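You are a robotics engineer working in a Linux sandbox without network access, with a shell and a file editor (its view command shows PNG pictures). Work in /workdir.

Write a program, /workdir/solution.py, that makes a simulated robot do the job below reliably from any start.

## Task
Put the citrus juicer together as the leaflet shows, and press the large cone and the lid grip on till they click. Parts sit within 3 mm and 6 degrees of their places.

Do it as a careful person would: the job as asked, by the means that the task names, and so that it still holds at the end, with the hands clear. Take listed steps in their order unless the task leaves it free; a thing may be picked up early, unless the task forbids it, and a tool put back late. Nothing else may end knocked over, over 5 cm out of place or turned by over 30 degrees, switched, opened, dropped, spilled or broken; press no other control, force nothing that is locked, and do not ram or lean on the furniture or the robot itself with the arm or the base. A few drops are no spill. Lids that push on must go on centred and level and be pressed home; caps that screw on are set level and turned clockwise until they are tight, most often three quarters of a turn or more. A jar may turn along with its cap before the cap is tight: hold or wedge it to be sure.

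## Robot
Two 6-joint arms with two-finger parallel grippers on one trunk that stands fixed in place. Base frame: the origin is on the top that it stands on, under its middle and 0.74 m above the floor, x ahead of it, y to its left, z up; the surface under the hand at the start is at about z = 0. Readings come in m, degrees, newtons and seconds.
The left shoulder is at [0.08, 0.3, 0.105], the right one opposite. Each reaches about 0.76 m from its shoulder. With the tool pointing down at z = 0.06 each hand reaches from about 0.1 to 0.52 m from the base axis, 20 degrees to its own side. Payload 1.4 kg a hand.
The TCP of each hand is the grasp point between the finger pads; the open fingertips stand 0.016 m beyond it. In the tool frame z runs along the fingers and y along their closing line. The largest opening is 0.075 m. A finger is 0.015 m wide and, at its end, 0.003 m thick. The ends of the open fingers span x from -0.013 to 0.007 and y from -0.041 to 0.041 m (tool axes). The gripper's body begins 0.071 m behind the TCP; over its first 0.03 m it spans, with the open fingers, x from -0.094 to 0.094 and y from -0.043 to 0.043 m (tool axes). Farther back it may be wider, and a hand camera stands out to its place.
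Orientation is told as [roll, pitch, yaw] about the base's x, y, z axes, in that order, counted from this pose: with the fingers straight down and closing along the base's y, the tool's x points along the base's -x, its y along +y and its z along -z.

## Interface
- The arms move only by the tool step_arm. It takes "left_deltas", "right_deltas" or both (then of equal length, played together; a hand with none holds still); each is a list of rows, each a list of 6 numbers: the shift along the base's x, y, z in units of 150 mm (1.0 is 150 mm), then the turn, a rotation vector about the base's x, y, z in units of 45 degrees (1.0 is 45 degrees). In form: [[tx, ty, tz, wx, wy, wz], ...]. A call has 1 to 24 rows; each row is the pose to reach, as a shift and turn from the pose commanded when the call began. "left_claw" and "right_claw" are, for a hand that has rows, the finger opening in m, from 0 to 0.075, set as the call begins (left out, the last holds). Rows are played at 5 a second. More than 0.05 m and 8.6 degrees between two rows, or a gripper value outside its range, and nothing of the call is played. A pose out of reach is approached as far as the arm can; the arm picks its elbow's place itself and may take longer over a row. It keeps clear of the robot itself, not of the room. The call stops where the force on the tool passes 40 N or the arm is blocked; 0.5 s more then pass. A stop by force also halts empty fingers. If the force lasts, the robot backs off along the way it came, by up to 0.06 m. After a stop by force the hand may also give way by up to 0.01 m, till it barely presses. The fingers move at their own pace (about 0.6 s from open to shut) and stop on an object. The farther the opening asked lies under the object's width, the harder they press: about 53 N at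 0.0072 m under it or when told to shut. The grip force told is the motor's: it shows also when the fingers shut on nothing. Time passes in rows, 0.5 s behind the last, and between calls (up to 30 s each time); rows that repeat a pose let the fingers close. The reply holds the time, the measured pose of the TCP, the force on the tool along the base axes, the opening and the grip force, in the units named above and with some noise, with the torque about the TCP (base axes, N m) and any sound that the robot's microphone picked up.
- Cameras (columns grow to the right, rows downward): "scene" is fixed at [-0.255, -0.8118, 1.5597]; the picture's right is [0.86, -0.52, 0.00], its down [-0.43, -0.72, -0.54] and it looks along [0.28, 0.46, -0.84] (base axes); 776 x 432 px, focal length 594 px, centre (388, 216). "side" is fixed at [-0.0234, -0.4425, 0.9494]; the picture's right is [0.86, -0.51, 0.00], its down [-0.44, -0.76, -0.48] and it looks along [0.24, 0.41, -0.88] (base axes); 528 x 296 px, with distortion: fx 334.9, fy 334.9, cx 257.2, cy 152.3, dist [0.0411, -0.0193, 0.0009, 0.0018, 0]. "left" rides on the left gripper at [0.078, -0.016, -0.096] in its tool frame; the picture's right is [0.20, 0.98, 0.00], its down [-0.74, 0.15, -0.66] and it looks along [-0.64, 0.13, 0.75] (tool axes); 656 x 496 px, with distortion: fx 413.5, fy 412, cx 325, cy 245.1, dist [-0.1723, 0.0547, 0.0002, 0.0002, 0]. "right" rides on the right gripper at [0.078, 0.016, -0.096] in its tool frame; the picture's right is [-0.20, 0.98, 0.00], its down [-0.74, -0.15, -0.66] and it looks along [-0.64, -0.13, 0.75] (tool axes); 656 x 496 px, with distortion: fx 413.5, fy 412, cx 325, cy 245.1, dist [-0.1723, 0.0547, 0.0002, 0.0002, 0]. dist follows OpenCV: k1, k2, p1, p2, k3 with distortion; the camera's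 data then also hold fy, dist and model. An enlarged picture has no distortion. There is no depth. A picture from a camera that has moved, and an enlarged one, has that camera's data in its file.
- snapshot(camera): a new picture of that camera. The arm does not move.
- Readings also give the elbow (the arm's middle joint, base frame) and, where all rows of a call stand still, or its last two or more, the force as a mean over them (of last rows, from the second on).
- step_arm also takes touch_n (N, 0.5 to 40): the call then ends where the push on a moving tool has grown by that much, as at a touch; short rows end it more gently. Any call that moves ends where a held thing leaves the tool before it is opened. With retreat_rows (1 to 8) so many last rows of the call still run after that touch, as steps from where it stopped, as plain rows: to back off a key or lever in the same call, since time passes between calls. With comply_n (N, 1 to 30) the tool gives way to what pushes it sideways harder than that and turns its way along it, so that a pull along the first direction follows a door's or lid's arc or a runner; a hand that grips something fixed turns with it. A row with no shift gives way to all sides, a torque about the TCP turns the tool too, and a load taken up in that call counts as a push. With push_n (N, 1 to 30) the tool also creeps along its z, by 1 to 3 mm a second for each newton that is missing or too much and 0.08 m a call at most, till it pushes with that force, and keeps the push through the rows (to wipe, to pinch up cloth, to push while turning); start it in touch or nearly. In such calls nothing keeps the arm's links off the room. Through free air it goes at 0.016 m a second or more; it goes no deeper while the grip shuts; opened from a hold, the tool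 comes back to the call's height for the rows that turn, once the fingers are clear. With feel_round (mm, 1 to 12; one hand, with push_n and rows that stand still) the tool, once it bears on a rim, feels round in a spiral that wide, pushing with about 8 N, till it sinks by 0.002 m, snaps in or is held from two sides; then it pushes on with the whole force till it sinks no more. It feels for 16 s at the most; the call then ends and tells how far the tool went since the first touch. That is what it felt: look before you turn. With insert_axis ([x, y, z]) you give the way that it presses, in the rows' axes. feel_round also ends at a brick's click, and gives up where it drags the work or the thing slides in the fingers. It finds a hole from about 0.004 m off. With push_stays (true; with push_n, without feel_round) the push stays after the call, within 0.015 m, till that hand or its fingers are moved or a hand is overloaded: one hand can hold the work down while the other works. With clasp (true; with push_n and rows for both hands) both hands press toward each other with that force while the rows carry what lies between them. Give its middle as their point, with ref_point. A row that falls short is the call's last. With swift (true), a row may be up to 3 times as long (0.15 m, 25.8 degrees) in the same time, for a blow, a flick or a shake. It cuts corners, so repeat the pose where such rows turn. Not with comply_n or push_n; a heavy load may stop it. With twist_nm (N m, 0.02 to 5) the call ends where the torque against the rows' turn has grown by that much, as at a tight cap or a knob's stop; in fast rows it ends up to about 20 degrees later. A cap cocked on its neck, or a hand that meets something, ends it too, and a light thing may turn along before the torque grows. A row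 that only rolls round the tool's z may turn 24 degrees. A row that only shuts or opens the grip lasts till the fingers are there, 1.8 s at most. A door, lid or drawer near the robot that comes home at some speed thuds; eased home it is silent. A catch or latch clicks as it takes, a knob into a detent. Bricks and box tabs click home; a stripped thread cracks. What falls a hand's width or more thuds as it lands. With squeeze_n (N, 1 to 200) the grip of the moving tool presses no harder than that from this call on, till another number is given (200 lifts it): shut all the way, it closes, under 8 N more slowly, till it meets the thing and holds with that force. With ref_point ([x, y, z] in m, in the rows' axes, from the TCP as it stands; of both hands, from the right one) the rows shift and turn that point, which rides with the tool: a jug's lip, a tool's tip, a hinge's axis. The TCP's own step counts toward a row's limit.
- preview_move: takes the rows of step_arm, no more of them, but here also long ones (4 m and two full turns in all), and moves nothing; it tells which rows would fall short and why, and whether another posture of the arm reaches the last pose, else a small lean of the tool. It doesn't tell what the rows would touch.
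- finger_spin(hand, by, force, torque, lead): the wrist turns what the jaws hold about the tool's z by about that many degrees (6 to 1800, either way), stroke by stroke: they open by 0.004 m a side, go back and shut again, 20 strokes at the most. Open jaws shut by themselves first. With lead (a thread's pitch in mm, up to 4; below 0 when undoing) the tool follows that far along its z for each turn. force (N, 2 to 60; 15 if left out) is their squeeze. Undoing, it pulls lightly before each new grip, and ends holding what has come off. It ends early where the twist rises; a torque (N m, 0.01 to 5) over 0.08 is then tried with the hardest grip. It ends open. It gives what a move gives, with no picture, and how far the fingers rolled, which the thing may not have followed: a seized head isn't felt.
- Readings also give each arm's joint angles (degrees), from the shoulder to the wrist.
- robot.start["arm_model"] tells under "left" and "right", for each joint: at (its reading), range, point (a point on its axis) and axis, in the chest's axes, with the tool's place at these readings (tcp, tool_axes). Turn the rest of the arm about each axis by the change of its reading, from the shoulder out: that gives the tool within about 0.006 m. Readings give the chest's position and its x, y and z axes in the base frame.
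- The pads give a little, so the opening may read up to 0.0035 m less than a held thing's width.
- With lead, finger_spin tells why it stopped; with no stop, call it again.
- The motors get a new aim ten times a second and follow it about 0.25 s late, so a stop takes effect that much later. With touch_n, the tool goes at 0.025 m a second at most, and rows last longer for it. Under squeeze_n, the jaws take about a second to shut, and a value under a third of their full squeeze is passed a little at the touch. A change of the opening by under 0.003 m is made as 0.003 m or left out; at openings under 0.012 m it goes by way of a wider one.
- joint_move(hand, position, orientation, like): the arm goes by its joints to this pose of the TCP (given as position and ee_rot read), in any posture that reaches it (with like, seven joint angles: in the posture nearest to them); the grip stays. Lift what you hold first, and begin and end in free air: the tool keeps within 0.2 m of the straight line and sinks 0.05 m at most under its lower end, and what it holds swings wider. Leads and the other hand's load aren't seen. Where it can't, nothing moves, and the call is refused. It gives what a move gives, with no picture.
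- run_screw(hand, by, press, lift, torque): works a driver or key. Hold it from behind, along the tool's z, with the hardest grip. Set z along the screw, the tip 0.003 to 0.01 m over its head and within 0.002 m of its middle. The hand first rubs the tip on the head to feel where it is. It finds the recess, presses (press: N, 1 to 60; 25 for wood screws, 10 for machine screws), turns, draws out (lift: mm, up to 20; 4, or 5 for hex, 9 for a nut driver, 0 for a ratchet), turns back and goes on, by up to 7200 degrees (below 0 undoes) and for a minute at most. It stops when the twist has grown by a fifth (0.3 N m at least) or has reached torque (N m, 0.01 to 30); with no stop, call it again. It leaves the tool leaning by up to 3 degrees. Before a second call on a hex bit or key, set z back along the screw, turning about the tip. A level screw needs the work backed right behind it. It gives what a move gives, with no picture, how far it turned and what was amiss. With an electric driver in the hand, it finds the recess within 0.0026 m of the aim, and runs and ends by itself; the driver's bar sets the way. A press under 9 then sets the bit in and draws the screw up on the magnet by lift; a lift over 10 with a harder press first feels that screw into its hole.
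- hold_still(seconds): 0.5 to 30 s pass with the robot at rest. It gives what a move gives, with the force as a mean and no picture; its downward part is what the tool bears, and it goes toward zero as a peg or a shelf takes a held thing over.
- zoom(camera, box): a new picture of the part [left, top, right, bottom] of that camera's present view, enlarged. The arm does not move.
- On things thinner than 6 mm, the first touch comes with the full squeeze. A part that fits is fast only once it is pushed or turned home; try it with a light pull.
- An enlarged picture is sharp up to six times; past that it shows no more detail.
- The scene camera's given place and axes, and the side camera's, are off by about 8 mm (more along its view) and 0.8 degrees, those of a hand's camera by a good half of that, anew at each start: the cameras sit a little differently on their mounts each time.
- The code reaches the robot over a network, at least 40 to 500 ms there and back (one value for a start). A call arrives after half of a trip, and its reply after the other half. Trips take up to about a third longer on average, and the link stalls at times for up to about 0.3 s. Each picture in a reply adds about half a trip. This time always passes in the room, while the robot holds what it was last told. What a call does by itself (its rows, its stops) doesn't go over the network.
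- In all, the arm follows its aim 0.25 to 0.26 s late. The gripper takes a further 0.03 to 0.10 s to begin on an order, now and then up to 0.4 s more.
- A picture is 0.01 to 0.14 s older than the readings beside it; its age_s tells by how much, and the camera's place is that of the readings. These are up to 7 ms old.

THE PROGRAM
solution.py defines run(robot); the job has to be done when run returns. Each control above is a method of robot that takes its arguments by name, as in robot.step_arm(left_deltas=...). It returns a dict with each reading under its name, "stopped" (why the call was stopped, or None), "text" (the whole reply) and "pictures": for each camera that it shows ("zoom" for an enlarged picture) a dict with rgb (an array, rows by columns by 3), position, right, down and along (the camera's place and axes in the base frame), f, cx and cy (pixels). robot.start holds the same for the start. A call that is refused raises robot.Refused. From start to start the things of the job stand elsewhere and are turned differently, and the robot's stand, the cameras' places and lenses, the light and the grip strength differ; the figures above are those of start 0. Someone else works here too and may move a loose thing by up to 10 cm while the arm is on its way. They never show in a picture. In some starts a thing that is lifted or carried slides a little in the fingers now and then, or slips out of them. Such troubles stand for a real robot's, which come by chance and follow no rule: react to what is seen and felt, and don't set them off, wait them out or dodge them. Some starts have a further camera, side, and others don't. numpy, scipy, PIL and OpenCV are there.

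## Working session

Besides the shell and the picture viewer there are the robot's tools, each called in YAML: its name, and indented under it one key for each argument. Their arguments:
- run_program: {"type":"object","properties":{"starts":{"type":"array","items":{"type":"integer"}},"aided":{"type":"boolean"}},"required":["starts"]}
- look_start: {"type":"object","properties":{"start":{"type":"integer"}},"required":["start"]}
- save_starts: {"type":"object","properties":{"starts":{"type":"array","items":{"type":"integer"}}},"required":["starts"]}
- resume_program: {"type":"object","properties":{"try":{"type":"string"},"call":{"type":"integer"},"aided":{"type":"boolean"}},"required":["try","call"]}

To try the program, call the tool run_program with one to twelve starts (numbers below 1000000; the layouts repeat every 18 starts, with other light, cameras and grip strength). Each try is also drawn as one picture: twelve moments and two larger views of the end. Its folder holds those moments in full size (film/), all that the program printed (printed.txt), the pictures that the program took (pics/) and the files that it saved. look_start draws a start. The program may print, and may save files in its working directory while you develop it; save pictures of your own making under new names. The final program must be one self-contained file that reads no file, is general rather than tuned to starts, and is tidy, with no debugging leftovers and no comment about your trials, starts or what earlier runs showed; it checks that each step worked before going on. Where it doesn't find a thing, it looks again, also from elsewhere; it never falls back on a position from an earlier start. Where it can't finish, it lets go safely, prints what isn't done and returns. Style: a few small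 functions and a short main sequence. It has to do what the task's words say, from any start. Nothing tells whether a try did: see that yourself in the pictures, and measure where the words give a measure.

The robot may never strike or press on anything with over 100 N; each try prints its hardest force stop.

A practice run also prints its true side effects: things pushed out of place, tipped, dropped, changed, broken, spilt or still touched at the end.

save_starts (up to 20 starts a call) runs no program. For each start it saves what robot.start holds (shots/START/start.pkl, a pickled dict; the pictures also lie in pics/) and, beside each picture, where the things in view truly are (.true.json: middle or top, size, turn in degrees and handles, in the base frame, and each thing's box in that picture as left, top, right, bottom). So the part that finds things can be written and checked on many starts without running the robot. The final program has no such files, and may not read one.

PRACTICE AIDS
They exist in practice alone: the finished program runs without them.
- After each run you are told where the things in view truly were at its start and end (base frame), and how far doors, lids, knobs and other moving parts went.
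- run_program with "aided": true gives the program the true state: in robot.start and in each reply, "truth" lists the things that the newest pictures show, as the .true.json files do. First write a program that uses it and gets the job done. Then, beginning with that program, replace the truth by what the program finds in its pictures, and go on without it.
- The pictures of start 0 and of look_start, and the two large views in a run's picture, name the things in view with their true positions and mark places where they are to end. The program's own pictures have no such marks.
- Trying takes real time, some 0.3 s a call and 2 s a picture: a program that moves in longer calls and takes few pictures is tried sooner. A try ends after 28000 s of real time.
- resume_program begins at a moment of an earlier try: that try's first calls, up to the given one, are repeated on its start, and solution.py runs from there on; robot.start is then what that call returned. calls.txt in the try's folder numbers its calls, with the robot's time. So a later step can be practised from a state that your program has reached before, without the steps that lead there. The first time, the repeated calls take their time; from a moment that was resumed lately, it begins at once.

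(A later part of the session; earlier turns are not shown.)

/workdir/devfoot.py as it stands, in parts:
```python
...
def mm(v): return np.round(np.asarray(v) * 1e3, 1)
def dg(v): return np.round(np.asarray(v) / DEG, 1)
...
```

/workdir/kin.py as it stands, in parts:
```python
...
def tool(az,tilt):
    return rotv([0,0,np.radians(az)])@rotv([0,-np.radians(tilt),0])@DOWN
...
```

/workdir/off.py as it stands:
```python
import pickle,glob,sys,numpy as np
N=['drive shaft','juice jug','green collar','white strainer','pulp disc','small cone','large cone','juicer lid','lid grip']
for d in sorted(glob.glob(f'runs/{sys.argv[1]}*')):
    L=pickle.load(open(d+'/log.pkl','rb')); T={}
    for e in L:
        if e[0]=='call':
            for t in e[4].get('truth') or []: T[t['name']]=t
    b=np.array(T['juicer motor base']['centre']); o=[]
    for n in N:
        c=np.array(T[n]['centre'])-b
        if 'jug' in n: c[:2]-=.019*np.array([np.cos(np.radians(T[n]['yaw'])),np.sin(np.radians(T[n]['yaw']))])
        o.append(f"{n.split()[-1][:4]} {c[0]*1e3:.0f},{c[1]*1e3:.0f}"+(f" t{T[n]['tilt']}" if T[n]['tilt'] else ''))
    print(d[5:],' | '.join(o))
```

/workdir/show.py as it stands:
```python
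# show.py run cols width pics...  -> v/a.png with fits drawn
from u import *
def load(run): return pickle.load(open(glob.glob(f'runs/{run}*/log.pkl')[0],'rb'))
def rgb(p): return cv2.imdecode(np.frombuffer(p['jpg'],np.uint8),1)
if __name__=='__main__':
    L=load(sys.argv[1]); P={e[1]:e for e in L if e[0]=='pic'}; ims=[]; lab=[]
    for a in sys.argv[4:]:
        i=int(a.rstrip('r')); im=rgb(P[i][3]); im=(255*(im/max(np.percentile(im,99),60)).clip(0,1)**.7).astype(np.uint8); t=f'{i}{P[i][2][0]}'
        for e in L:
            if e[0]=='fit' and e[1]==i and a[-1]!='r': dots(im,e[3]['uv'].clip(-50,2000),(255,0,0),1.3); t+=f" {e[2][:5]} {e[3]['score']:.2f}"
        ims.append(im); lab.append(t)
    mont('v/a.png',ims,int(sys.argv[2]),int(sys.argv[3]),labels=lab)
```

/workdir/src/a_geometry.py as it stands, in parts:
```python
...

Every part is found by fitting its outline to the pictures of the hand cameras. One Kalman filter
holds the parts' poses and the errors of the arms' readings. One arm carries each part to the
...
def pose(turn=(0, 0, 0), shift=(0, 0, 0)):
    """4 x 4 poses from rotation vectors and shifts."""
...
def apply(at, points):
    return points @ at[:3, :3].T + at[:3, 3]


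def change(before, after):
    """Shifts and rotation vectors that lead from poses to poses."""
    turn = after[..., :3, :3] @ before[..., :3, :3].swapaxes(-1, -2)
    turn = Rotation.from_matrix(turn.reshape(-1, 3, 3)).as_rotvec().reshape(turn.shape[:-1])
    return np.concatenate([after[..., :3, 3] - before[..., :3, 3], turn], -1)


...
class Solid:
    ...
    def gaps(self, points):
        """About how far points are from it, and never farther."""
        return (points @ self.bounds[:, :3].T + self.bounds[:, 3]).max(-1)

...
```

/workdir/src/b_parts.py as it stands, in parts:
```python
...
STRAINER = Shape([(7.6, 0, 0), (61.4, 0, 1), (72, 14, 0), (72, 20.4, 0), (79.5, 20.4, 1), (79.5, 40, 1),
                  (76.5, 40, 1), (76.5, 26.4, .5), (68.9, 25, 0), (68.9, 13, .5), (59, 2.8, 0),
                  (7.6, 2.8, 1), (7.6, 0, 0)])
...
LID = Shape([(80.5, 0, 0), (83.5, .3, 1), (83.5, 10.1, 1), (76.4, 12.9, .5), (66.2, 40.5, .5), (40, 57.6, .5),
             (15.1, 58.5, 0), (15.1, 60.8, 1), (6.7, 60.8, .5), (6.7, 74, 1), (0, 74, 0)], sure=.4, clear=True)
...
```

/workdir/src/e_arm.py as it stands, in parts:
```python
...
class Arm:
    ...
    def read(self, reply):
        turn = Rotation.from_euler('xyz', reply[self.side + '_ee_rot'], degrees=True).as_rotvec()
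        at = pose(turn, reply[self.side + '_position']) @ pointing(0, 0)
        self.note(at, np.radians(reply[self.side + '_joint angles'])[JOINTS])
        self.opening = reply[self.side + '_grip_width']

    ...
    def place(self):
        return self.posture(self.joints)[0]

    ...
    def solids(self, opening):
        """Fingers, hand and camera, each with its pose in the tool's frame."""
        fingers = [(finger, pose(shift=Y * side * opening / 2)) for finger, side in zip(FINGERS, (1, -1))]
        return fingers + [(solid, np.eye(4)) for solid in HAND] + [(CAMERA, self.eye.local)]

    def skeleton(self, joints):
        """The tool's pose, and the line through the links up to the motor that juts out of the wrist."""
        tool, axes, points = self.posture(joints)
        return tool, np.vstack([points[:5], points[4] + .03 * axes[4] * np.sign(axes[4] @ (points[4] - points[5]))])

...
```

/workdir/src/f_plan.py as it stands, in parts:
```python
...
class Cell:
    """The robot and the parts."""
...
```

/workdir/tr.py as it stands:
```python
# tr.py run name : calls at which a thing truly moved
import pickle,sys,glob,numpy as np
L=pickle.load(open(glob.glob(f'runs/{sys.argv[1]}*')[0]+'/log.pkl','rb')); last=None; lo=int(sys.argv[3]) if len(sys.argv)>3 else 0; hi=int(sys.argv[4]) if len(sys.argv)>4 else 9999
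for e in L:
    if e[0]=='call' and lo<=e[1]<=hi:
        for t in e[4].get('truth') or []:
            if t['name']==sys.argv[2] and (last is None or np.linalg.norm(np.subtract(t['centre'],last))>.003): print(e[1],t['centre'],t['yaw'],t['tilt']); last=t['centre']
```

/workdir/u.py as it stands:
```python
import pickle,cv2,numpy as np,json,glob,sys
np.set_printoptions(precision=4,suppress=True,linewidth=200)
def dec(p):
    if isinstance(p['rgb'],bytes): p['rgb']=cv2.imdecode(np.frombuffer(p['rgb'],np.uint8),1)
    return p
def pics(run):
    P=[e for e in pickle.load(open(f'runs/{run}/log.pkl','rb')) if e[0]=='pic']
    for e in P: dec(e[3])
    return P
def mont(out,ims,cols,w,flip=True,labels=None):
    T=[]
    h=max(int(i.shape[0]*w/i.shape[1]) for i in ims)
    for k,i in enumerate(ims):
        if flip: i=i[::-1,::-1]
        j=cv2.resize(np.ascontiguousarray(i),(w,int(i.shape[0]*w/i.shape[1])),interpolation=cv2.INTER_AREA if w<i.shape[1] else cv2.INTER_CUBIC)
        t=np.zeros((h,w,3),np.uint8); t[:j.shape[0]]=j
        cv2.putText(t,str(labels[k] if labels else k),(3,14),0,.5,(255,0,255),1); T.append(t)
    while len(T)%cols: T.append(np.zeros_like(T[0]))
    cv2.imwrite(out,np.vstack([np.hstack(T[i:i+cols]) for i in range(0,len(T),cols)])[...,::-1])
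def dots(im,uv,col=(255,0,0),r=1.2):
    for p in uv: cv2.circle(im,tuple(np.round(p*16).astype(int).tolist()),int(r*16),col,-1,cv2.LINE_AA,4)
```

```bash
cd /workdir && python off.py 026 && python sm.py 026 | cut -c1-260 | head -70
```

```text
026_start108 shaf 1,0 t1 | jug 1,0 | coll 1,0 | stra 1,0 | disc 1,0 | cone 2,0 | cone 2,0 | lid 1,0 | grip 1,0
026_start109 shaf -1,1 | jug -1,1 | coll -1,0 | stra -1,0 | disc -1,0 | cone -1,1 | cone -1,1 | lid -1,0 | grip -1,0
026_start110 shaf -1,0 t2 | jug -1,0 | coll -1,0 | stra -1,0 | disc -2,1 | cone -2,0 | cone -2,0 | lid -1,0 | grip -1,0
026_start111 shaf 0,0 | jug -0,-1 | coll 0,0 | stra 0,1 | disc 0,1 | cone 0,1 | cone 0,1 | lid 0,1 | grip 0,1
026_start112 shaf 2,-1 t1 | jug 2,0 | coll 2,-1 | stra 2,-1 | disc 3,-1 | cone 2,-2 | cone 2,-2 | lid 2,-1 | grip 2,-1
026_start113 shaf -1,0 | jug -1,0 | coll -1,0 | stra -1,-1 | disc -2,0 | cone -1,-1 | cone -1,-1 | lid 2,-5 t3 | grip 3,-7 t3
026_start114 shaf 0,0 | jug 1,-1 | coll 0,0 | stra 1,0 | disc 0,0 | cone 0,0 | cone 0,0 | lid 1,-1 | grip 1,-1
026_start116 shaf 0,-1 t1 | jug 1,0 | coll 1,0 | stra 1,0 | disc 0,-1 | cone 0,-1 | cone 0,-1 | lid 1,-1 | grip 1,-1
026_start117 shaf -1,0 t1 | jug 0,0 | coll -1,0 | stra -1,0 | disc -2,0 | cone -2,0 | cone -2,0 | lid -2,0 | grip -2,0
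026_start119 shaf -1,0 t1 | jug -0,-0 | coll 0,0 | stra -1,0 | disc -2,1 | cone -1,0 | cone -1,0 | lid -2,1 | grip -2,1
026_start122 shaf 0,-1 t1 | jug 1,-1 | coll 0,-1 | stra 0,-1 | disc -1,-1 | cone 0,-2 | cone 0,-2 | lid 0,-1 | grip 0,-1
026_start124 shaf 1,0 t2 | jug 1,0 | coll 2,0 | stra 2,0 | disc 3,1 | cone 3,0 | cone 3,0 | lid 2,1 | grip 2,1
026_start108 #550 t1116 | shaft l v 0.2 0.1 | jug l 0.2 v 1.3 1.0 | collar l v 0.5 0.3 | strainer r v 1.2 0.2 | pulp disc l v 0.8 0.7 
   !#307 the small cone is not where it was
   | small cone r v~~ 0.4 0.3 | large cone l 0.2 v P *snap#428 | lid r v 0.5 0.4 | lid grip r 0.2 v P *snap#535
026_start109 #503 t1241 | shaft r v 0.2 3.7 | jug l 3.7 v 1.7 1.2 | collar l v 0.3 0.2 | strainer r v 2.6 0.4 | pulp disc l v 0.9 0.5 | small cone r v~~ 0.6 1.0 | large cone l 1.4 v P *snap#379 | lid r v 2.0 0.3 | lid grip r REGRASP lay | lid grip r 0.4 v P *s
026_start110 #509 t1028 | shaft l v 0.1 0.3 | jug l 0.3 v 1.0 0.3 | collar l v 0.4 0.3 | strainer r v 2.9 0.5 | pulp disc l v 0.4 0.3 | small cone l v~~~~ 0.5 0.3 
   !#356 the large cone is not where it was
   | large cone l 0.2 v P *snap#398 | lid r v 2.5 0.3 | lid grip r 0.2 v P *snap#495
026_start111 #494 t1060 | shaft r v 0.4 0.3 | jug l 0.3 v 1.1 0.8 | collar l v 0.5 0.3 | strainer r v 0.7 0.4 | pulp disc l v 1.0 0.2 | small cone l v~~ 0.3 0.4 | large cone l 0.8 v P *snap#367 | lid r 
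   !#390 the lid slipped out
   | lid r v 1.3 0.9 | lid grip r 0.4 v P *snap#478
026_start112 #502 t1060 | shaft l v 0.2 0.0 | jug l 0.2 v 1.3 1.0 | collar l v 0.6 0.4 | strainer r v 2.5 1.0 | pulp disc l v 0.9 0.6 | small cone r v~~~~ 0.6 0.4 | large cone l 0.4 v P *snap#385 | lid r v 1.0 2.5 | lid grip r 0.6 v P *snap#485
026_start113 #561 t1327 | shaft l v 1.0 0.5 | jug l 0.5 v 1.3 0.4 | collar l v 0.4 0.4 | strainer r v 2.5 0.1 | pulp disc l v 0.3 0.2 | small cone l v~~~~~~~ 0.6 0.3 | large cone l 0.3 v P *snap#384 | lid r v 1.9 1.6 | lid grip r REGRASP lay 
   !#470 no way is free
   | lid grip l REGRASP lay | lid grip l 1.6 v P *snap#539
026_start114 #549 t1110 | shaft l v 0.2 0.1 | jug l 0.1 v 1.2 0.8 | collar l v 0.4 0.5 | strainer l v 1.2 0.3 | pulp disc l v 0.6 0.2 | small cone l v~ 0.5 0.5 | large cone l 0.4 v P *snap#427 | lid l v 1.2 0.7 | lid grip l 0.4 v P *snap#531
026_start116 #520 t1066 | shaft r v 0.2 0.3 | jug l 0.9 v 1.1 1.8 | collar r v 0.4 0.4 | strainer r v 2.4 0.6 | pulp disc l v 0.9 0.5 | small cone r v 0.7 0.4 | large cone l 0.4 v P *snap#402 | lid r v 2.2 0.6 | lid grip r 0.6 v P *snap#497
026_start117 #508 t1095 | shaft l v 0.1 0.2 | jug l 0.3 v 0.9 0.1 | collar l v 0.3 0.2 | strainer r v 1.9 0.6 | pulp disc l v 0.3 0.3 | small cone l v~~ 0.2 0.0 | large cone l 0.4 v P *snap#373 | lid l v 2.0 0.3 | lid grip r REGRASP lay | lid grip l 0.2 v P *s
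026_start119 #543 t1275 | shaft l v 0.1 0.3 | jug l 0.1 v 1.4 0.5 | collar l v 0.2 0.2 | strainer r v 2.1 0.8 | pulp disc l 
   !#274 the pulp disc is not where it was
   | pulp disc l v 0.9 0.2 | small cone l v~~~~ 0.9 0.5 | large cone l 0.5 v P *snap#429 | lid l v 0.4 0.5 | lid grip r 0.3 v P *snap#527
026_start122 #522 t1177 | shaft l v 0.1 0.3 | jug l 0.2 v 0.2 1.0 | collar l v 0.8 0.4 | strainer l v 8.2 v 1.6 0.4 | pulp disc l v 0.5 0.2 | small cone l v~ 0.1 0.1 | large cone l 0.3 v P *snap#401 | lid l v 1.6 0.3 | lid grip l 0.4 v P *snap#501
026_start124 #537 t1212 | shaft l v 0.2 0.6 | jug l 0.1 v 1.1 0.3 | collar l v 0.2 0.3 | strainer l v 3.4 2.8 | pulp disc l v 2.1 1.8 | small cone l v~~~ 1.7 1.4 | large cone l 1.7 v P *snap#400 | lid l v 3.0 3.3 | lid grip r REGRASP lay | lid grip l 1.4 v P *
```

```bash
cd /workdir && grep -n "==\|!!" runs/026_start113/out.txt | tail -42 | cut -c1-160; cat at.sh
```

```text
595:== plan large cone left tilt 23.9 to None
596:== pick left large cone 
608:== insert left
618:== line_up left  
632:== lower left  
641:== press left
645:== centre left
650:== release left base
658:== seek  
659:== examine  lid
665:== plan lid right tilt 44.9 to None
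666:== pick right lid 
677:== insert right
688:== line_up right  
713:== lower right  
723:== centre right
731:== release right base
743:== seek  
744:== examine  lid grip
750:== plan lid grip right tilt 34.3 to (array([329.9, 124.4,  24.2]), array([0.5 , 0.87, 0.  ]))
751:== pick right lid grip 
766:== lay_down right 
774:== release right 
778:== seek  
779:== examine  lid grip
780:!! SETBACK no way is free
783:== seek  
784:== examine  lid grip
791:== plan lid grip left tilt 25.4 to (array([330.3, 125. ,  19.2]), array([0.47, 0.81, 0.35]))
792:== pick left lid grip 
804:== lay_down left 
809:== release left 
813:== seek  
814:== examine  lid grip
819:== plan lid grip left tilt 30.8 to None
820:== pick left lid grip 
833:== insert left
845:== line_up left  
863:== lower left  
870:== press left
877:== centre left
888:== release left base
#!/bin/sh
# at.sh run fromcall tocall [grep-v]
f=$(ls -d runs/$1*)/out.txt
awk -v a=$2 -v b=$3 '/^#/{n=substr($1,2)+0} n>=a&&n<=b' $f | grep -Ev "${4:-^$}" | sed -E "s/stopped in row ([0-9]+) \((left|right) hand\): /STOP\1 /; s/; the commanded pose is now the measured one//g; s/\. /  /g; s/ +/ /g; s/\[ /[/g; s/ \]/]/g; s/ n[0-9]+ inn/ inn/; s/ sd [0-9.]+//" | cut -c1-${W:-140}
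```

```bash
cd /workdir && sed -n '713,745p;833,915p' runs/026_start113/out.txt | sed -E "s/stopped in row ([0-9]+) \((left|right) hand\): /STOP\1 /; s/; the commanded pose is now the measured one//g; s/\. /  /g; s/ +/ /g; s/\[ /[/g; s/ \]/]/g; s/ n[0-9]+ inn/ inn/; s/ sd [0-9.]+//" | cut -c1-150; python tr.py 026_start113 'juicer lid' 400 570 | cut -c1-200 | tail -20
```

```text
== lower right 
#429 t942 r n10 [394.4 -0.5 239.7] F [-1 -1 -2] w 12.5 load [1.3 -0.9 157.4] [-0.1 -0] 
#430 t944 r n8 [393.7 -1.2 235.2] F [0 0 0] w 12.5 load [1 -1.2 153.1] [-0.5 -0.3] 
 p173 l large cone: ok 0.48 inn [0.1 -0.3 1.4] 0.1 err [-7.8 -3.9 0.3] tilt 0.7/0 true [-2 0 142.3]
 p173 l strainer: ok 0.53 inn [0.1 -0.2 0.1] 0.1 err [-7.5 -4 0.5] tilt 0.2/0 true [-2 0 119.5]
 p173 l lid: ok 0.46 inn [0 0.3 -0.9] 0.2 err [-7.2 -3.7 0.3] tilt 0.4/1 true [-2 -1 153.5]
 p174 r large cone: ok 0.73 inn [0.2 -0.4 0.2] 0.2 err [-7.9 -3.9 0.3] tilt 0.7/0 true [-2 0 142.3]
 p174 r strainer: ok 0.49 inn [1 -0.1 0.3] 0.4 err [-7.8 -3.7 0.7] tilt 0.2/0 true [-2 0 119.5]
 p174 r lid: ok 0.45 inn [-0.2 0.4 -0.1] 0.3 err [-8 -4.2 0.6] tilt 0.4/1 true [-2 -1 153.5]
 misfit lid 1.9 [-0.9 -1 0.8] [-0.7 0]
== centre right
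 p175 l strainer: ok 0.51 inn [0 -0.2 0.5] 0.1 err [-7.8 -3.7 0.7] tilt 0.2/0 true [-2 0 119.5]
 p175 l lid: ok 0.45 inn [0.9 0.2 -0.3] 0.2 err [-7.6 -4 0.5] tilt 0.4/1 true [-2 -1 153.5]
 p176 r strainer: ok 0.48 inn [0.1 -0.3 0.1] 0.2 err [-7.8 -3.7 0.7] tilt 0.2/0 true [-2 0 119.5]
 p176 r lid: ok 0.47 inn [-0.1 0.2 -0.5] 0.2 err [-7.6 -4 0.4] tilt 0.5/1 true [-2 -1 153.5]
#435 t949 r n6 [393.5 -0.8 235.7] F [1 1 0] w 12.5 load [1.2 -0.3 153.4] [-0.6 -0.5] 
#436 t951 r n6 [393.2 -0.5 235.6] F [0 0 0] w 12.5 load [0.9 -0 153.3] [-0.6 -0.5] 
#437 t953 r n6 [393.1 -0.5 235.6] F [0 0 -1] w 12.5 load [0.8 0 153.3] [-0.6 -0.5] 
== release right base
#438 t954 r n2 [393 -0.7 235.2] F [0 0 -1] w 12.5 load [0.6 -0.3 152.9] [-0.5 -0.4] 
#439 t956 r n6 [393 -0.6 235.2] F [-1 0 0] w 24.5 
#440 t959 r n13 [392.6 -0.2 301.2] F [0 0 1] w 24.5 
 p177 l large cone: ok 0.43 inn [0 -0.3 0.9] 0.2 err [-7.8 -3.9 0.3] tilt 0.7/0 true [-2 0 142.3]
 p177 l strainer: ok 0.62 inn [0 -0.4 0.4] 0.1 err [-7.8 -3.7 0.7] tilt 0.2/0 true [-2 0 119.5]
 p177 l lid: ok 0.43 inn [-0.2 -0.4 -0.9] 0.6 err [-8.1 -4 0.6] tilt 0.2/0 true [-2 0 152.5]
 p178 r large cone: NO 0.00 inn [0 0 0.] 0.0 err [-7.8 -3.9 0.3] tilt 0.7/0 true [-2 0 142.3]
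 p178 r strainer: ok 0.42 inn [0.6 2.4 2.1] 0.6 err [-7.8 -3.7 0.7] tilt 0.2/0 true [-2 0 119.5]
 SURPRISE 37
 p178 r lid: ok 0.57 inn [0.4 -3.5 -2.3] 0.1 err [-10.6 -4.7 -2.5] tilt 0.3/0 true [-2 0 152.5]
 misfit lid 1.6 [-3 1.1 -3.2] [-0 0.1]
== seek 
== examine lid grip
#443 t966 l n24 [288.4 380.3 294.2] F [2 0 3] w 75.0 
== insert left
#511 t1219 l n17 [454.4 209.7 225] F [0 0 -1] w 31.2 
#512 t1223 l n17 [441.3 150.3 337.2] F [3 0 3] w 31.2 
#513 t1227 l n16 [391.4 10.1 272.8] F [1 -1 2] w 31.2 load [-1.8 0.7 247.5] [-0.4 0.2] 
#514 t1233 r n24 [257.6 -56.3 294.1] F [1 1 -2] w 72.5 
 SURPRISE 62
 p196 r lid: ok 0.46 inn [-6 9.4 4.3] 3.5 err [-8.3 -4 1] tilt 3.2/3 true [2 -6 156.5]
 p197 l lid: ok 0.43 inn [-0.1 -0.3 -1.4] 0.0 err [-9.3 -3.7 1] tilt 3.2/3 true [2 -6 156.5]
 p197 l lid grip: ok 0.82 inn [-0 -0.1 0.8] 0.4 err [-7 -3.7 0.7] tilt 0.4/0 true [-4 0 248.]
 p198 r lid: ok 0.48 inn [-0.3 0.5 0.6] 0.1 err [-9.1 -3.7 1.1] tilt 3.2/3 true [2 -6 156.5]
 p198 r lid grip: ok 0.80 inn [1.1 -0.1 0.4] 0.4 err [-7.4 -3.3 1.1] tilt 0.3/0 true [-4 0 248.]
 misfit lid 1.6 [-2.9 1.1 -2.8] [-0.1 0.1]
== line_up left 
 p199 l lid: ok 0.43 inn [0.1 0.2 -0.3] 0.5 err [-8.7 -3.8 1.2] tilt 3.4/3 true [2 -6 156.5]
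 p199 l lid grip: ok 0.84 inn [-0.1 -0.1 0.7] 0.1 err [-7.1 -3.5 1] tilt 0.3/0 true [-4 0 248.]
 p200 r lid: ok 0.48 inn [-0.1 0 0] 0.2 err [-8.6 -3.8 1.2] tilt 3.3/3 true [2 -6 156.5]
 p200 r lid grip: ok 0.80 inn [0.4 -0 0.6] 0.3 err [-7.3 -3.3 1.2] tilt 0.3/0 true [-4 0 248.]
#520 t1239 l n9 [397.5 1.7 267.3] F [0 1 -1] w 31.2 load [-3.5 1.7 234.3] [-0.7 0.9] 
#521 t1241 l n6 [397 2.4 266.5] F [1 0 -1] w 31.2 load [-4 2.5 233.4] [-0.5 0.8] 
#522 t1242 l n6 [396.8 1.4 267.1] F [2 -2 2] w 31.2 load [-4.4 1.3 234] [-0.2 1.2] 
 p201 l lid: ok 0.43 inn [1.6 0 -0.6] 0.5 err [-8.4 -3.4 1.3] tilt 3.4/3 true [2 -6 156.5]
 p201 l lid grip: ok 0.79 inn [-0.1 -0.2 1.3] 0.5 err [-7.3 -3.5 0.9] tilt 2.5/2 true [1 -9 242.]
 p202 r lid: ok 0.49 inn [-0.1 -0.2 -0.1] 0.1 err [-8.4 -3.4 1.2] tilt 3.4/3 true [2 -6 156.5]
 p202 r lid grip: ok 0.83 inn [0.4 -0.1 0.5] 0.5 err [-7.5 -3.3 1] tilt 2.4/2 true [1 -9 242.]
#525 t1246 l n7 [398.4 -0.9 261.6] F [-1 2 -3] w 31.2 load [-3.2 -1.8 228.4] [0.4 0.6] 
#526 t1248 l n7 [396.6 1 259.3] F [3 -3 3] w 31.2 load [-4.6 0.4 225.9] [0.3 0.1] 
#527 t1250 l n8 [396.4 2.5 262.3] F [-1 1 -2] w 31.2 load [-4.6 2 228.9] [0.1 0.5] 
#528 t1253 l n7 [396.7 3.1 261.7] F [-2 2 -3] w 31.2 load [-4.2 2.6 228.2] [0.1 0.3] 
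#529 t1255 l n7 [395.2 4.5 265.4] F [2 -2 3] w 31.2 load [-5.5 4.2 231.8] [-0.1 0.7] 
#530 t1257 l n6 [396.8 2 264] F [0 0 -1] w 31.2 load [-4.2 1.4 230.6] [-0.2 0.6] 
== lower left 
#531 t1259 l n10 [398.4 0.9 253] F [2 -3 3] w 31.2 load [-2.9 0 219.5] [0.8 -0.6] 
#532 t1262 l n9 [398.2 2.2 244.1] F [3 -3 2] w 31.2 load [-2.3 0.6 210.7] [-0.1 -0] 
 p203 l lid: ok 0.44 inn [0.8 0.3 -0.9] 0.3 err [-7.3 -3.1 1.3] tilt 3.4/3 true [1 -6 156.5]
 p203 l lid grip: ok 0.82 inn [0 -0.1 0.8] 0.3 err [-6.5 -3 0.9] tilt 3.6/3 true [2 -8 219.]
 p204 r lid: ok 0.49 inn [0.1 -0.2 -0.5] 0.2 err [-7.3 -3.1 1.3] tilt 3.4/3 true [1 -6 156.5]
 p204 r lid grip: ok 0.79 inn [0.3 -0 0.6] 0.5 err [-6.6 -2.8 1] tilt 3.5/3 true [2 -8 219.]
== press left
#535 t1265 l n6 [396.9 2.2 240.5] F [-2 1 10] w 31.2 load [-3.6 0.5 206.9] [0.7 -0.5] 
#536 t1266 l n3 [396.2 2.4 238.4] F [0 0 18] w 31.2 load [-4.4 0.8 204.7] [0.8 -0.6] 
#537 t1268 l n3 [395.3 2.7 235.3] F [-2 0 20] w 31.2 load [-5.2 1 201.6] [0.8 -0.5] 
#538 t1269 l n3 [395.5 1.5 230.3] F [0 -1 25] w 31.2 load [-5.2 -0.4 196.6] [1.2 -0.9] 
#539 t1270 l n3 [394.5 1.4 228.5] F [1 -2 31] w 31.2 load [-6 -0.5 194.8] [1.1 -0.7] ['heard: snap']
#540 t1273 l n11 [397.5 0.8 241.6] F [-1 2 0] w 31.2 load [-2.6 -1.4 208.3] [-0.8 1] 
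== centre left
 p205 l strainer: NO 0.30 inn [1.7 -1.3 -1] 0.4 err [-3.9 -4.7 8.3] tilt 3.5/0 true [-1 -1 119.5]
 p205 l lid grip: ok 0.84 inn [-0 0.1 0.2] 1.2 err [-7 -4 -0.3] tilt 2.6/3 true [2 -8 218.]
 p206 r strainer: NO 0.27 inn [1.8 -1.1 1.6] 1.4 err [-3.8 -4.7 8.4] tilt 3.5/0 true [-1 -1 119.5]
 p206 r lid grip: ok 0.85 inn [0.7 1.1 0.7] 0.3 err [-6.8 -3.7 0.4] tilt 2.6/3 true [2 -8 218.]
#543 t1276 l n8 [398.1 1.9 243.2] F [-1 2 -2] w 31.2 load [-1.8 -0.1 210.1] [-0.8 0.6] 
#544 t1279 l n7 [398.1 1.9 243.2] F [0 0 0] w 31.2 load [-1.8 -0.1 210.1] [-0.8 0.6] 
#545 t1281 l n7 [398.5 2.3 243.2] F [1 0 1] w 31.2 load [-1.4 0.2 210.1] [-0.8 0.6] 
#546 t1283 l n6 [398.5 2.4 243.2] F [-1 0 0] w 31.2 load [-1.4 0.3 210.1] [-0.8 0.6] 
#547 t1284 l n6 [398.6 2.4 243.2] F [-2 1 -2] w 31.2 load [-1.3 0.3 210.1] [-0.8 0.6] 
#548 t1286 l n6 [399.1 2.9 243.1] F [-1 -1 0] w 31.2 load [-0.7 0.7 210] [-0.7 0.6] 
== release left base
#549 t1288 l n2 [399 2.9 243] F [0 0 0] w 31.2 load [-0.8 0.7 209.9] [-0.7 0.6] 
#550 t1290 l n6 [398.8 2.6 243] F [0 0 1] w 52.2 
#551 t1292 l n10 [399.4 2.5 272.3] F [-2 2 -3] w 52.2 
 p207 l lid: ok 0.44 inn [1.9 -0.2 -0.3] 0.3 err [-8.2 -3.9 1.1] tilt 3.4/3 true [2 -5 156.5]
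 p207 l lid grip: ok 0.82 inn [-1.7 -0.2 0.5] 1.0 err [-7.3 -4 -0] tilt 3.4/3 true [3 -7 218.]
 p208 r lid: ok 0.52 inn [-0.4 -0.2 0.1] 0.2 err [-8.1 -4 1] tilt 3.4/3 true [2 -5 156.5]
 p208 r lid grip: ok 0.79 inn [0.4 -0.3 1.9] 0.4 err [-7.6 -3.7 0.2] tilt 3.5/3 true [3 -7 218.]
#554 t1301 l n18 [343 288.4 350.4] F [1 -1 3] w 75.0 
#555 t1306 l n18 [286.9 379.4 288.5] F [0 0 0] w 75.0 
#556 t1309 r n13 [312.2 -70 273.8] F [-1 0 0] w 72.5 
 SURPRISE 45
 p209 r large cone: ok 0.56 inn [5 -10.1 0.8] 3.9 err [-7.1 -1.4 -1.7] tilt 0.5/0 true [-1 -1 142.3]
#558 t1315 r n23 [281.2 -378.5 292.9] F [0 0 1] w 72.5 
#559 t1321 l n23 [301.2 84.3 329.5] F [0 0 1] w 75.0 
 SURPRISE 29
 p210 l lid grip: ok 0.80 inn [-5.9 7.3 9.1] 3.6 err [-7.2 -5.8 -2.9] tilt 3.5/3 true [3 -7 218.]
#561 t1327 l n23 [285.9 379 295.2] F [0 -1 0] w 75.0 
400 [0.432, -0.19, 0.045] -89.0 0
405 [0.43, -0.19, 0.069] -89.0 0
407 [0.375, -0.081, 0.381] -69.0 25
408 [0.408, 0.008, 0.258] -64.0 1
415 [0.406, 0.007, 0.199] -64.0 0
428 [0.407, 0.008, 0.202] -64.0 1
429 [0.408, 0.009, 0.196] -64.0 0
430 [0.407, 0.008, 0.191] -64.0 1
472 [0.411, 0.003, 0.194] -64.0 3
```

```bash
cd /workdir && W=170 ./at.sh 026_start113 441 478; cat t38.py; cat t21.py | head -30
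```

```text
#443 t966 l n24 [288.4 380.3 294.2] F [2 0 3] w 75.0 
#444 t970 r n15 [472.8 -312.8 169.4] F [4 -1 3] w 75.0 
#445 t974 r n14 [401.7 -455 105.8] F [1 0 0] w 75.0 
 p179 r lid grip: ok 0.71 inn [0 0 0.] 0.0 err [-11.7 -9.2 2.7] tilt 178.9/180
 detect right lid grip True 0.71
== plan lid grip right tilt 34.3 to (array([329.9, 124.4, 24.2]), array([0.5 , 0.87, 0]))
== pick right lid grip 
#447 t1009 r n19 [415.5 -454.3 70.3] F [-4 3 -1] w 52.0 
#448 t1013 r n18 [433.6 -480 61.6] F [-1 1 1] w 52.0 
 p180 r lid grip: ok 0.78 inn [-3.1 1.4 0.4] 0.5 err [-14 -8.4 3.2] tilt 178.9/180
#450 t1016 r n8 [432.3 -479.3 53.8] F [0 2 0] w 52.0 
 p181 r lid grip: ok 0.75 inn [-0.3 0.2 -0.1] 0.3 err [-14.1 -8.3 3.2] tilt 178.9/180
#452 t1019 r n9 [432 -478.3 27.7] F [-1 2 0] w 52.0 
 p182 r lid grip: ok 0.73 inn [-0.2 -0.4 -0.4] 0.3 err [-14 -8.2 3.3] tilt 179.0/180
#454 t1021 r n7 [432.4 -478.8 24.4] F [1 0 0] w 52.0 
#455 t1023 r n7 [432.1 -478.5 23] F [1 -1 0] w 52.0 
#456 t1025 r n6 [431.8 -479.1 22.5] F [1 -1 2] w 52.0 
#457 t1027 r n6 [431.6 -479 22.5] F [1 0 0] w 52.0 
#458 t1029 r n6 [431.5 -478.9 22.5] F [0 0 0] w 30.5 
#459 t1032 r n12 [432 -478.1 61.4] F [1 -2 0] w 30.5 
 p183 r lid grip: ok 0.72 inn [-0.3 -2.1 -0.6] 0.7 err [-12.8 -6.3 4.3] tilt 179.6/179
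== lay_down right 
#461 t1047 r n21 [371.1 -534.7 210.7] F [0 0 -1] w 30.5 
#462 t1051 r n20 [386.3 -468.3 289.2] F [-1 0 -3] w 30.5 
#463 t1056 r n20 [245.9 24.2 289.8] F [1 2 1] w 30.5 
#464 t1061 r n20 [332.2 128.9 78.1] F [0 1 0] w 30.5 
 p184 r lid grip: ok 0.75 inn [0 -0 0.] 0.1 err [-7.9 -1.3 1] tilt 105.2/105
#466 t1065 r n13 [332.3 129.8 42.4] F [-1 0 0] w 30.5 
#467 t1067 r n9 [332.3 129 36.2] F [0 0 0] w 30.5 
== release right 
#468 t1068 r n2 [332.7 128.7 36.4] F [0 1 0] w 30.5 
#469 t1070 r n6 [333 128.6 36.4] F [0 0 0] w 52.5 
#470 t1073 r n11 [332.8 128.5 75] F [-1 -1 -1] w 52.5 
== seek 
== examine lid grip
!! SETBACK no way is free
#471 t1081 r n6 [333.1 128.7 75.3] F [0 0 0] w 72.5 
#472 t1083 r n9 [332.9 129.8 101.4] F [-1 1 0] w 72.5 
== seek 
== examine lid grip
#473 t1092 r n19 [370.6 -16.9 326.1] F [0 1 -2] w 72.5 
#474 t1096 r n18 [216.5 -342.1 367.6] F [0 0 -1] w 72.5 
#475 t1100 r n18 [283.6 -381.1 288.2] F [0 -1 1] w 72.5 
#476 t1105 l n20 [287.6 162 126.5] F [0 0 1] w 75.0 
 p185 l lid grip: ok 0.78 inn [0 0 0.] 0.0 err [-8.7 -5.3 -0.7] tilt 90.6/90
 detect left lid grip True 0.78
== plan lid grip left tilt 25.4 to (array([330.3, 125 , 19.2]), array([0.47, 0.81, 0.35]))
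== pick left lid grip 
#478 t1140 l n18 [322.6 202.3 99.8] F [-3 0 -2] w 52.0 
# offline: true gaps on the ways that travel picks
from t10 import *
from scipy.spatial import cKDTree
PATHS=[]
def play(self,path,opening=None,free=True):
    PATHS.append(np.vstack([self.joints,path])); self.joints=path[-1]
    if opening is not None: self.opening=opening
Arm.play=play
def gap(arm,path):
    room=Room(arm); dense=np.vstack([np.linspace(a,b,4)[:-1] for a,b in zip(path,path[1:])]); tools=arm.posture(dense[0])[0]
    P=arm.chain.forward(dense)[0][:,:3,3]; far=np.minimum(norm(P-P[0],axis=1),norm(P-P[-1],axis=1))>.05
    tree=cKDTree(np.vstack([apply(p.place(),p.shape.skin) for p in arm.cell.parts if p.known and p is not arm.load and p.carrier is not arm.load and p is not arm.cell.holder]))
    g=[tree.query(apply(arm.posture(q)[0]@arm.load.local,arm.load.shape.skin))[0].min() for q in dense[far]]
    return min(g) if g else 1
for n in map(int,sys.argv[1:]):
    cell=world(n); out=[]; t0=time.time()
    for a in cell.arms: a.joints=a.turned(PERCHES[0],20*DEG)
    for part in cell.steps:
        o=part.name.split()[-1][:4]
        try:
          for _ in range(4):
            arm,tool,end=plan(cell,part); cell.spots.append(part.middle()*[1,1,0]); cell.front=max(cell.front,part.middle()[0]+part.shape.radius)
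            if end is None: break
            part.local=end
          park(cell.other(arm)); high=rise(cell,part,part.place()); travel(arm,arm.solve(raised(tool,high))[0],span(part)); n1=len(PATHS[-1])
          part.put(raised(part.place(),high)); part.hand_to(arm); arm.load=part; arm.opening=part.design.pinch[2]
          carry(arm,on_axis(cell,part)); o+=f" {gap(arm,PATHS[-1])*1e3:.0f}/{len(PATHS[-1])}"
          w=cell.other(arm); view_from(w,np.vstack([part.sample(),cell.guide(part,part.design.entry).sample()]),part,slope=25*DEG,distance=.3)
        except Setback as e: o+=' !'+str(e)
        part.hand_to(None); arm.load=None; part.local=on_axis(cell,part); cell.stack.append(part); out.append(o)
    print(n,' | '.join(out),round(time.time()-t0),'rows',sum(map(len,PATHS))); PATHS.clear()
from t10 import *
from show import load,rgb
def view_of(L,n):
    e=[e for e in L if e[0]=='pic' and e[1]==n][0]; p=e[3]; im=rgb(p)
    return View(p['at'],p['f'],p['centre'],im.shape[1::-1],im),p
if __name__=='__main__':
  for run,n,shape,name,fallen in (('022_start37',163,GRIP,'lid grip',True),('022_start37',172,GRIP,'lid grip',True),('022_start36',25,JUG,'juice jug',False),('022_start39',80,COLLAR,'green collar',True)):
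    v,p=view_of(load(run),n); t=p['truth'][name]; print(run,n,t['centre'],t['tilt'],'cam',v.at[:3,3],'f',v.f)
    for g in sightings(v,shape,fallen):
        f=fit(v,shape,g,v.along(shape,g,.006,.025)); print('  ',mm(shape.middle(g)),g[:3,2],'->',mm(shape.middle(f.at)),f.at[:3,2],round(f.score,2),round(v.overlap(shape,f.at),2))
    if shape.tint:
        uv=v.project(np.array(t['centre'])[None]); lv=np.log(v.sample(uv[None])+8)[0,0]; print('tint',lv[:2]-lv[1:],uv)
```

```bash
cd /workdir && cat t10.py | head -40; cat show.py; ls runs/026_start113 runs/026_start113/film; ls runs/026_start113/pics | wc -l;  ls runs/026_start113/pics | tail -5; python - <<'E'
from show import load
L=load('026_start113')
for e in L:
    if e[0]=='call' and 438<=e[1]<=476:
        r=e[4]; t={x['name']:x for x in r.get('truth') or []}
        l=t.get('juicer lid')
        print(e[1],e[2],l and (l['centre'],l['tilt']), r.get('right_joint angles'), r.get('right_elbow'), r.get('heard'))
E
```

```text
import pickle,glob,sys,time,json
exec(''.join(open(f).read() for f in sorted(glob.glob('src/[a-h]_*.py'))))
exec(open('devfoot.py').read().split('def wrap')[0])
np.set_printoptions(precision=2,suppress=True,linewidth=200)
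def world(n):
    st=pickle.load(open(f'shots/{n}/start.pkl','rb')); T={}
    for f in glob.glob(f'shots/{n}/pics/*.true.json'):
        d=json.load(open(f)); d=d if isinstance(d,list) else d.get('things',d)
        for o in d: T[o['name']]=o
    class R: start=st
    cell=Cell(R)
    for p in [cell.base,*cell.steps]:
        t=T[TNAME[p.name]]; p.local=truepose(t)
        if t['tilt']>25: p.local=pose(shift=np.r_[t['centre'][:2],0])@p.shape.resting(t['tilt']*DEG,t['yaw']*DEG)
    cell.handle.local=np.eye(4); cell.holder.shape=HOLDER; cell.holder.local=cell.shaft.place()
    return cell
if __name__=='__main__':
  for n in map(int,sys.argv[1:]):
    cell=world(n); out=[]; t0=time.time()
    for part in cell.steps:
        o=part.name.split()[0][:5]
        for _ in range(4):
            arm,take,end=plan(cell,part); cell.spots.append(part.middle()*[1,1,0])
            o+=f" {arm.side[0]}{np.degrees(np.arccos(-take[2,2])):.0f}"
            if end is None: break
            o+=f' -> {end[:2,3]} {end[:3,2]}'; part.local=end
        out.append(o)
        part.local=on_axis(cell,part); cell.stack.append(part)
    print(n,cell.base.place()[:2,3],' | '.join(out),round(time.time()-t0))
# show.py run cols width pics...  -> v/a.png with fits drawn
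from u import *
def load(run): return pickle.load(open(glob.glob(f'runs/{run}*/log.pkl')[0],'rb'))
def rgb(p): return cv2.imdecode(np.frombuffer(p['jpg'],np.uint8),1)
if __name__=='__main__':
    L=load(sys.argv[1]); P={e[1]:e for e in L if e[0]=='pic'}; ims=[]; lab=[]
    for a in sys.argv[4:]:
        i=int(a.rstrip('r')); im=rgb(P[i][3]); im=(255*(im/max(np.percentile(im,99),60)).clip(0,1)**.7).astype(np.uint8); t=f'{i}{P[i][2][0]}'
        for e in L:
            if e[0]=='fit' and e[1]==i and a[-1]!='r': dots(im,e[3]['uv'].clip(-50,2000),(255,0,0),1.3); t+=f" {e[2][:5]} {e[3]['score']:.2f}"
        ims.append(im); lab.append(t)
    mont('v/a.png',ims,int(sys.argv[2]),int(sys.argv[3]),labels=lab)
runs/026_start113:
calls.txt
film
film.png
log.pkl
out.txt
pics
printed.txt
solution.py

runs/026_start113/film:
00_0s.png
01_76s.png
02_105s.png
03_171s.png
04_216s.png
05_311s.png
06_390s.png
07_547s.png
08_682s.png
09_937s.png
10_1140s.png
11_1327s.png
430
604_zoom.png
608_zoom.json
608_zoom.png
611_zoom.json
611_zoom.png
438 step_arm ([0.407, 0.008, 0.191], 1) [42.7, 9.0, 0.0, 78.4, 42.8, 90.1, 2.1] [0.1051, -0.2581, 0.3659] None
439 step_arm ([0.407, 0.009, 0.19], 0) [42.7, 9.0, 0.0, 78.4, 42.8, 90.1, 2.1] [0.1051, -0.2581, 0.3659] None
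440 step_arm ([0.407, 0.009, 0.19], 0) [42.6, 16.1, 0.0, 53.2, 60.3, 90.1, 2.0] [0.129, -0.237, 0.3589] None
441 zoom ([0.407, 0.009, 0.19], 0) None None None
442 zoom ([0.407, 0.009, 0.19], 0) None None None
443 step_arm ([0.407, 0.009, 0.19], 0) [42.7, 16.1, 0.0, 53.3, 60.3, 90.1, 2.0] [0.129, -0.237, 0.3589] None
444 step_arm ([0.407, 0.009, 0.19], 0) [-1.6, 13.9, 0.0, 80.8, 52.5, 89.3, 0.6] [0.144, -0.3019, 0.3609] None
445 step_arm ([0.407, 0.009, 0.19], 0) [-24.3, 13.0, 0.0, 94.6, 48.3, 89.3, 0.3] [0.1319, -0.333, 0.3619] None
446 zoom ([0.407, 0.009, 0.19], 0) None None None
447 step_arm ([0.407, 0.009, 0.19], 0) [-36.3, 28.2, 0.0, 86.6, 57.9, 69.5, 46.7] [0.177, -0.386, 0.338] None
448 step_arm ([0.407, 0.009, 0.19], 0) [-43.5, 37.9, 0.0, 81.3, 64.0, 56.2, 76.8] [0.192, -0.4251, 0.3129] None
449 zoom ([0.407, 0.009, 0.19], 0) None None None
450 step_arm ([0.407, 0.009, 0.19], 0) [-43.5, 38.5, 0.0, 82.2, 63.0, 56.3, 75.8] [0.1941, -0.4269, 0.3121] None
451 zoom ([0.407, 0.009, 0.19], 0) None None None
452 step_arm ([0.407, 0.009, 0.19], 0) [-43.5, 40.8, 0.0, 84.7, 58.9, 56.3, 75.6] [0.2, -0.4321, 0.305] None
453 zoom ([0.407, 0.009, 0.19], 0) None None None
454 step_arm ([0.407, 0.009, 0.19], 0) [-43.4, 41.9, 0.0, 83.7, 59.5, 56.3, 74.6] [0.2029, -0.435, 0.3019] None
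455 step_arm ([0.407, 0.009, 0.19], 0) [-43.4, 42.1, 0.0, 83.7, 59.6, 56.3, 74.6] [0.203, -0.435, 0.3011] None
456 step_arm ([0.407, 0.009, 0.19], 0) [-43.4, 42.1, 0.0, 83.7, 59.4, 56.6, 74.6] [0.203, -0.435, 0.3011] None
457 step_arm ([0.407, 0.009, 0.19], 0) [-43.4, 42.1, 0.0, 83.7, 59.5, 56.6, 74.6] [0.203, -0.435, 0.3011] None
458 step_arm ([0.407, 0.009, 0.19], 0) [-43.4, 42.1, 0.0, 83.7, 59.5, 56.5, 74.6] [0.203, -0.435, 0.3011] None
459 step_arm ([0.407, 0.009, 0.19], 0) [-43.4, 39.7, 0.0, 78.7, 67.4, 56.5, 74.6] [0.197, -0.429, 0.3082] None
460 zoom ([0.407, 0.009, 0.19], 0) None None None
461 step_arm ([0.407, 0.009, 0.19], 0) [-43.4, 12.7, 0.0, 73.6, 63.6, 80.2, 22.1] [0.1171, -0.354, 0.3631] None
462 step_arm ([0.407, 0.009, 0.19], 0) [-26.8, 1.0, 0.0, 72.0, 62.0, 90.5, 0.0] [0.0819, -0.311, 0.369] None
463 step_arm ([0.407, 0.009, 0.19], 0) [61.6, 1.5, 0.0, 70.9, 61.4, 91.1, 0.0] [0.0729, -0.2759, 0.3691] None
464 step_arm ([0.407, 0.009, 0.19], 0) [63.7, 27.1, 0.0, 88.3, 20.8, 104.9, -2.7] [0.1221, -0.174, 0.3401] None
465 zoom ([0.407, 0.009, 0.19], 0) None None None
466 step_arm ([0.407, 0.009, 0.19], 0) [63.8, 29.3, 0.0, 93.4, 13.4, 105.1, -2.6] [0.126, -0.1659, 0.3351] None
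467 step_arm ([0.407, 0.009, 0.19], 0) [63.8, 29.6, 0.0, 94.4, 12.0, 105.1, -2.6] [0.1261, -0.1651, 0.3351] None
468 step_arm ([0.407, 0.009, 0.19], 0) [63.7, 29.6, 0.0, 94.4, 12.0, 105.1, -2.6] [0.1269, -0.1649, 0.335] None
469 step_arm ([0.407, 0.009, 0.19], 0) [63.7, 29.6, 0.0, 94.4, 12.0, 105.1, -2.6] [0.1269, -0.1649, 0.335] None
470 step_arm ([0.407, 0.009, 0.19], 0) [63.7, 27.3, 0.0, 88.7, 20.2, 105.1, -2.7] [0.1221, -0.174, 0.34] None
471 step_arm ([0.407, 0.008, 0.19], 0) [63.7, 27.3, 0.0, 88.7, 20.2, 105.0, -2.7] [0.1229, -0.1738, 0.34] None
472 step_arm ([0.411, 0.003, 0.194], 3) [63.6, 26.7, 0.0, 83.4, 26.4, 104.9, -2.7] [0.1209, -0.1758, 0.3408] None
473 step_arm ([0.411, 0.003, 0.194], 3) [48.2, -4.4, 0.0, 82.6, 35.7, 102.4, -2.4] [0.0601, -0.3, 0.3681] None
474 step_arm ([0.411, 0.003, 0.194], 3) [-14.2, -36.7, 0.0, 79.5, 76.6, 90.9, -0.2] [-0.0728, -0.2659, 0.317] None
475 step_arm ([0.411, 0.003, 0.194], 3) [-19.8, -14.6, 0.0, 80.1, 79.9, 90.1, 0.7] [0.0159, -0.2841, 0.3599] None
476 step_arm ([0.411, 0.003, 0.194], 3) [-19.8, -14.6, 0.0, 80.1, 79.9, 90.1, 0.7] [0.0159, -0.2841, 0.3599] None
```

```bash
cd /workdir && cat > t40.py <<'E'
from t10 import *
from show import load
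L=load('026_start113'); st=[e for e in L if e[0]=='start'][0][1]
s0=pickle.load(open('shots/5/start.pkl','rb')); st=dict(st,pictures=s0['pictures'])
class R: start=st
cell=Cell(R); arm=cell.arms[1]; arm.eye.local=Cell(type('R',(),{'start':s0})).arms[1].eye.local
p=[e for e in L if e[0]=='pic' and e[1]==184][0][3]
calls={e[1]:e[4] for e in L if e[0]=='call'}
arm.read(calls[464]); fix=p['tool']@inv(arm.place()); print('belief-tool vs read',mm(p['tool'][:3,3]-arm.place()[:3,3]),dg(change(arm.place(),p['tool'])[3:]))
lid=apply(pose(shift=[.407-.008,.009-.004,.1525]),LID.skin); stra=apply(pose(shift=[.407-.008,.009-.004,.1195]),STRAINER.skin)
for n in (464,467,469,470,471,472,473):
    arm.read(calls[n]); tool=fix@arm.place(); _,piv=arm.skeleton(arm.joints); piv=apply(fix,piv)
    out=[]
    for s,at in arm.solids(arm.opening):
        g=s.gaps(apply(inv(tool@at),lid)); out.append(round(g.min()*1e3))
    for a,b in zip(piv[1:],piv[2:]):
        al=np.clip((lid-a)@(b-a)/norm(b-a)**2,0,1); out.append(round((norm(lid-a-al[:,None]*(b-a),axis=1)-.042).min()*1e3))
    loc=apply(inv(tool),lid); i=np.argmin(np.min([s.gaps(apply(inv(at),loc)) for s,at in arm.solids(arm.opening)],0))
    print(n,out,'nearest lid point in tool',mm(loc[i]),'world',mm(lid[i]))
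E
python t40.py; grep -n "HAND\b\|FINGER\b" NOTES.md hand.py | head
```

```text
belief-tool vs read [  1.4 -15.7 -12.1] [-4.7  1.   0.2]
464 [74, 18, 9, 27, 66, 259, 96, 78, 78] nearest lid point in tool [ 10.1 -58.7 -89.4] world [329.6  51.4 152.8]
467 [86, 39, 20, 33, 96, 251, 72, 56, 56] nearest lid point in tool [ -31.   -69.9 -107.5] world [340.   64.  152.8]
469 [95, 30, 19, 33, 95, 250, 72, 56, 56] nearest lid point in tool [ -30.9  -69.1 -107.6] world [340.   64.  152.8]
470 [85, 10, 9, 26, 68, 258, 94, 76, 76] nearest lid point in tool [  8.1 -59.  -91.5] world [329.6  51.4 152.8]
471 [95, 2, 9, 25, 67, 258, 94, 76, 76] nearest lid point in tool [-15.2 -65.  -69.9] world [352.6  74.4 152.8]
472 [90, -4, 6, 38, 54, 260, 112, 92, 92] nearest lid point in tool [  3.1 -59.4 -65.2] world [346.   69.5 162.6]
473 [97, 106, 152, 189, 117, 317, 286, 250, 250] nearest lid point in tool [93.1 16.9 65.5] world [392.3   5.  226.5]
hand.py:18:    S=[(s,pose(shift=Y*k*w/2),(255,0,0)) for s,k in zip(FINGERS,(1,-1))]+[(s,np.eye(4),(0,255,0)) for s in HAND]
```

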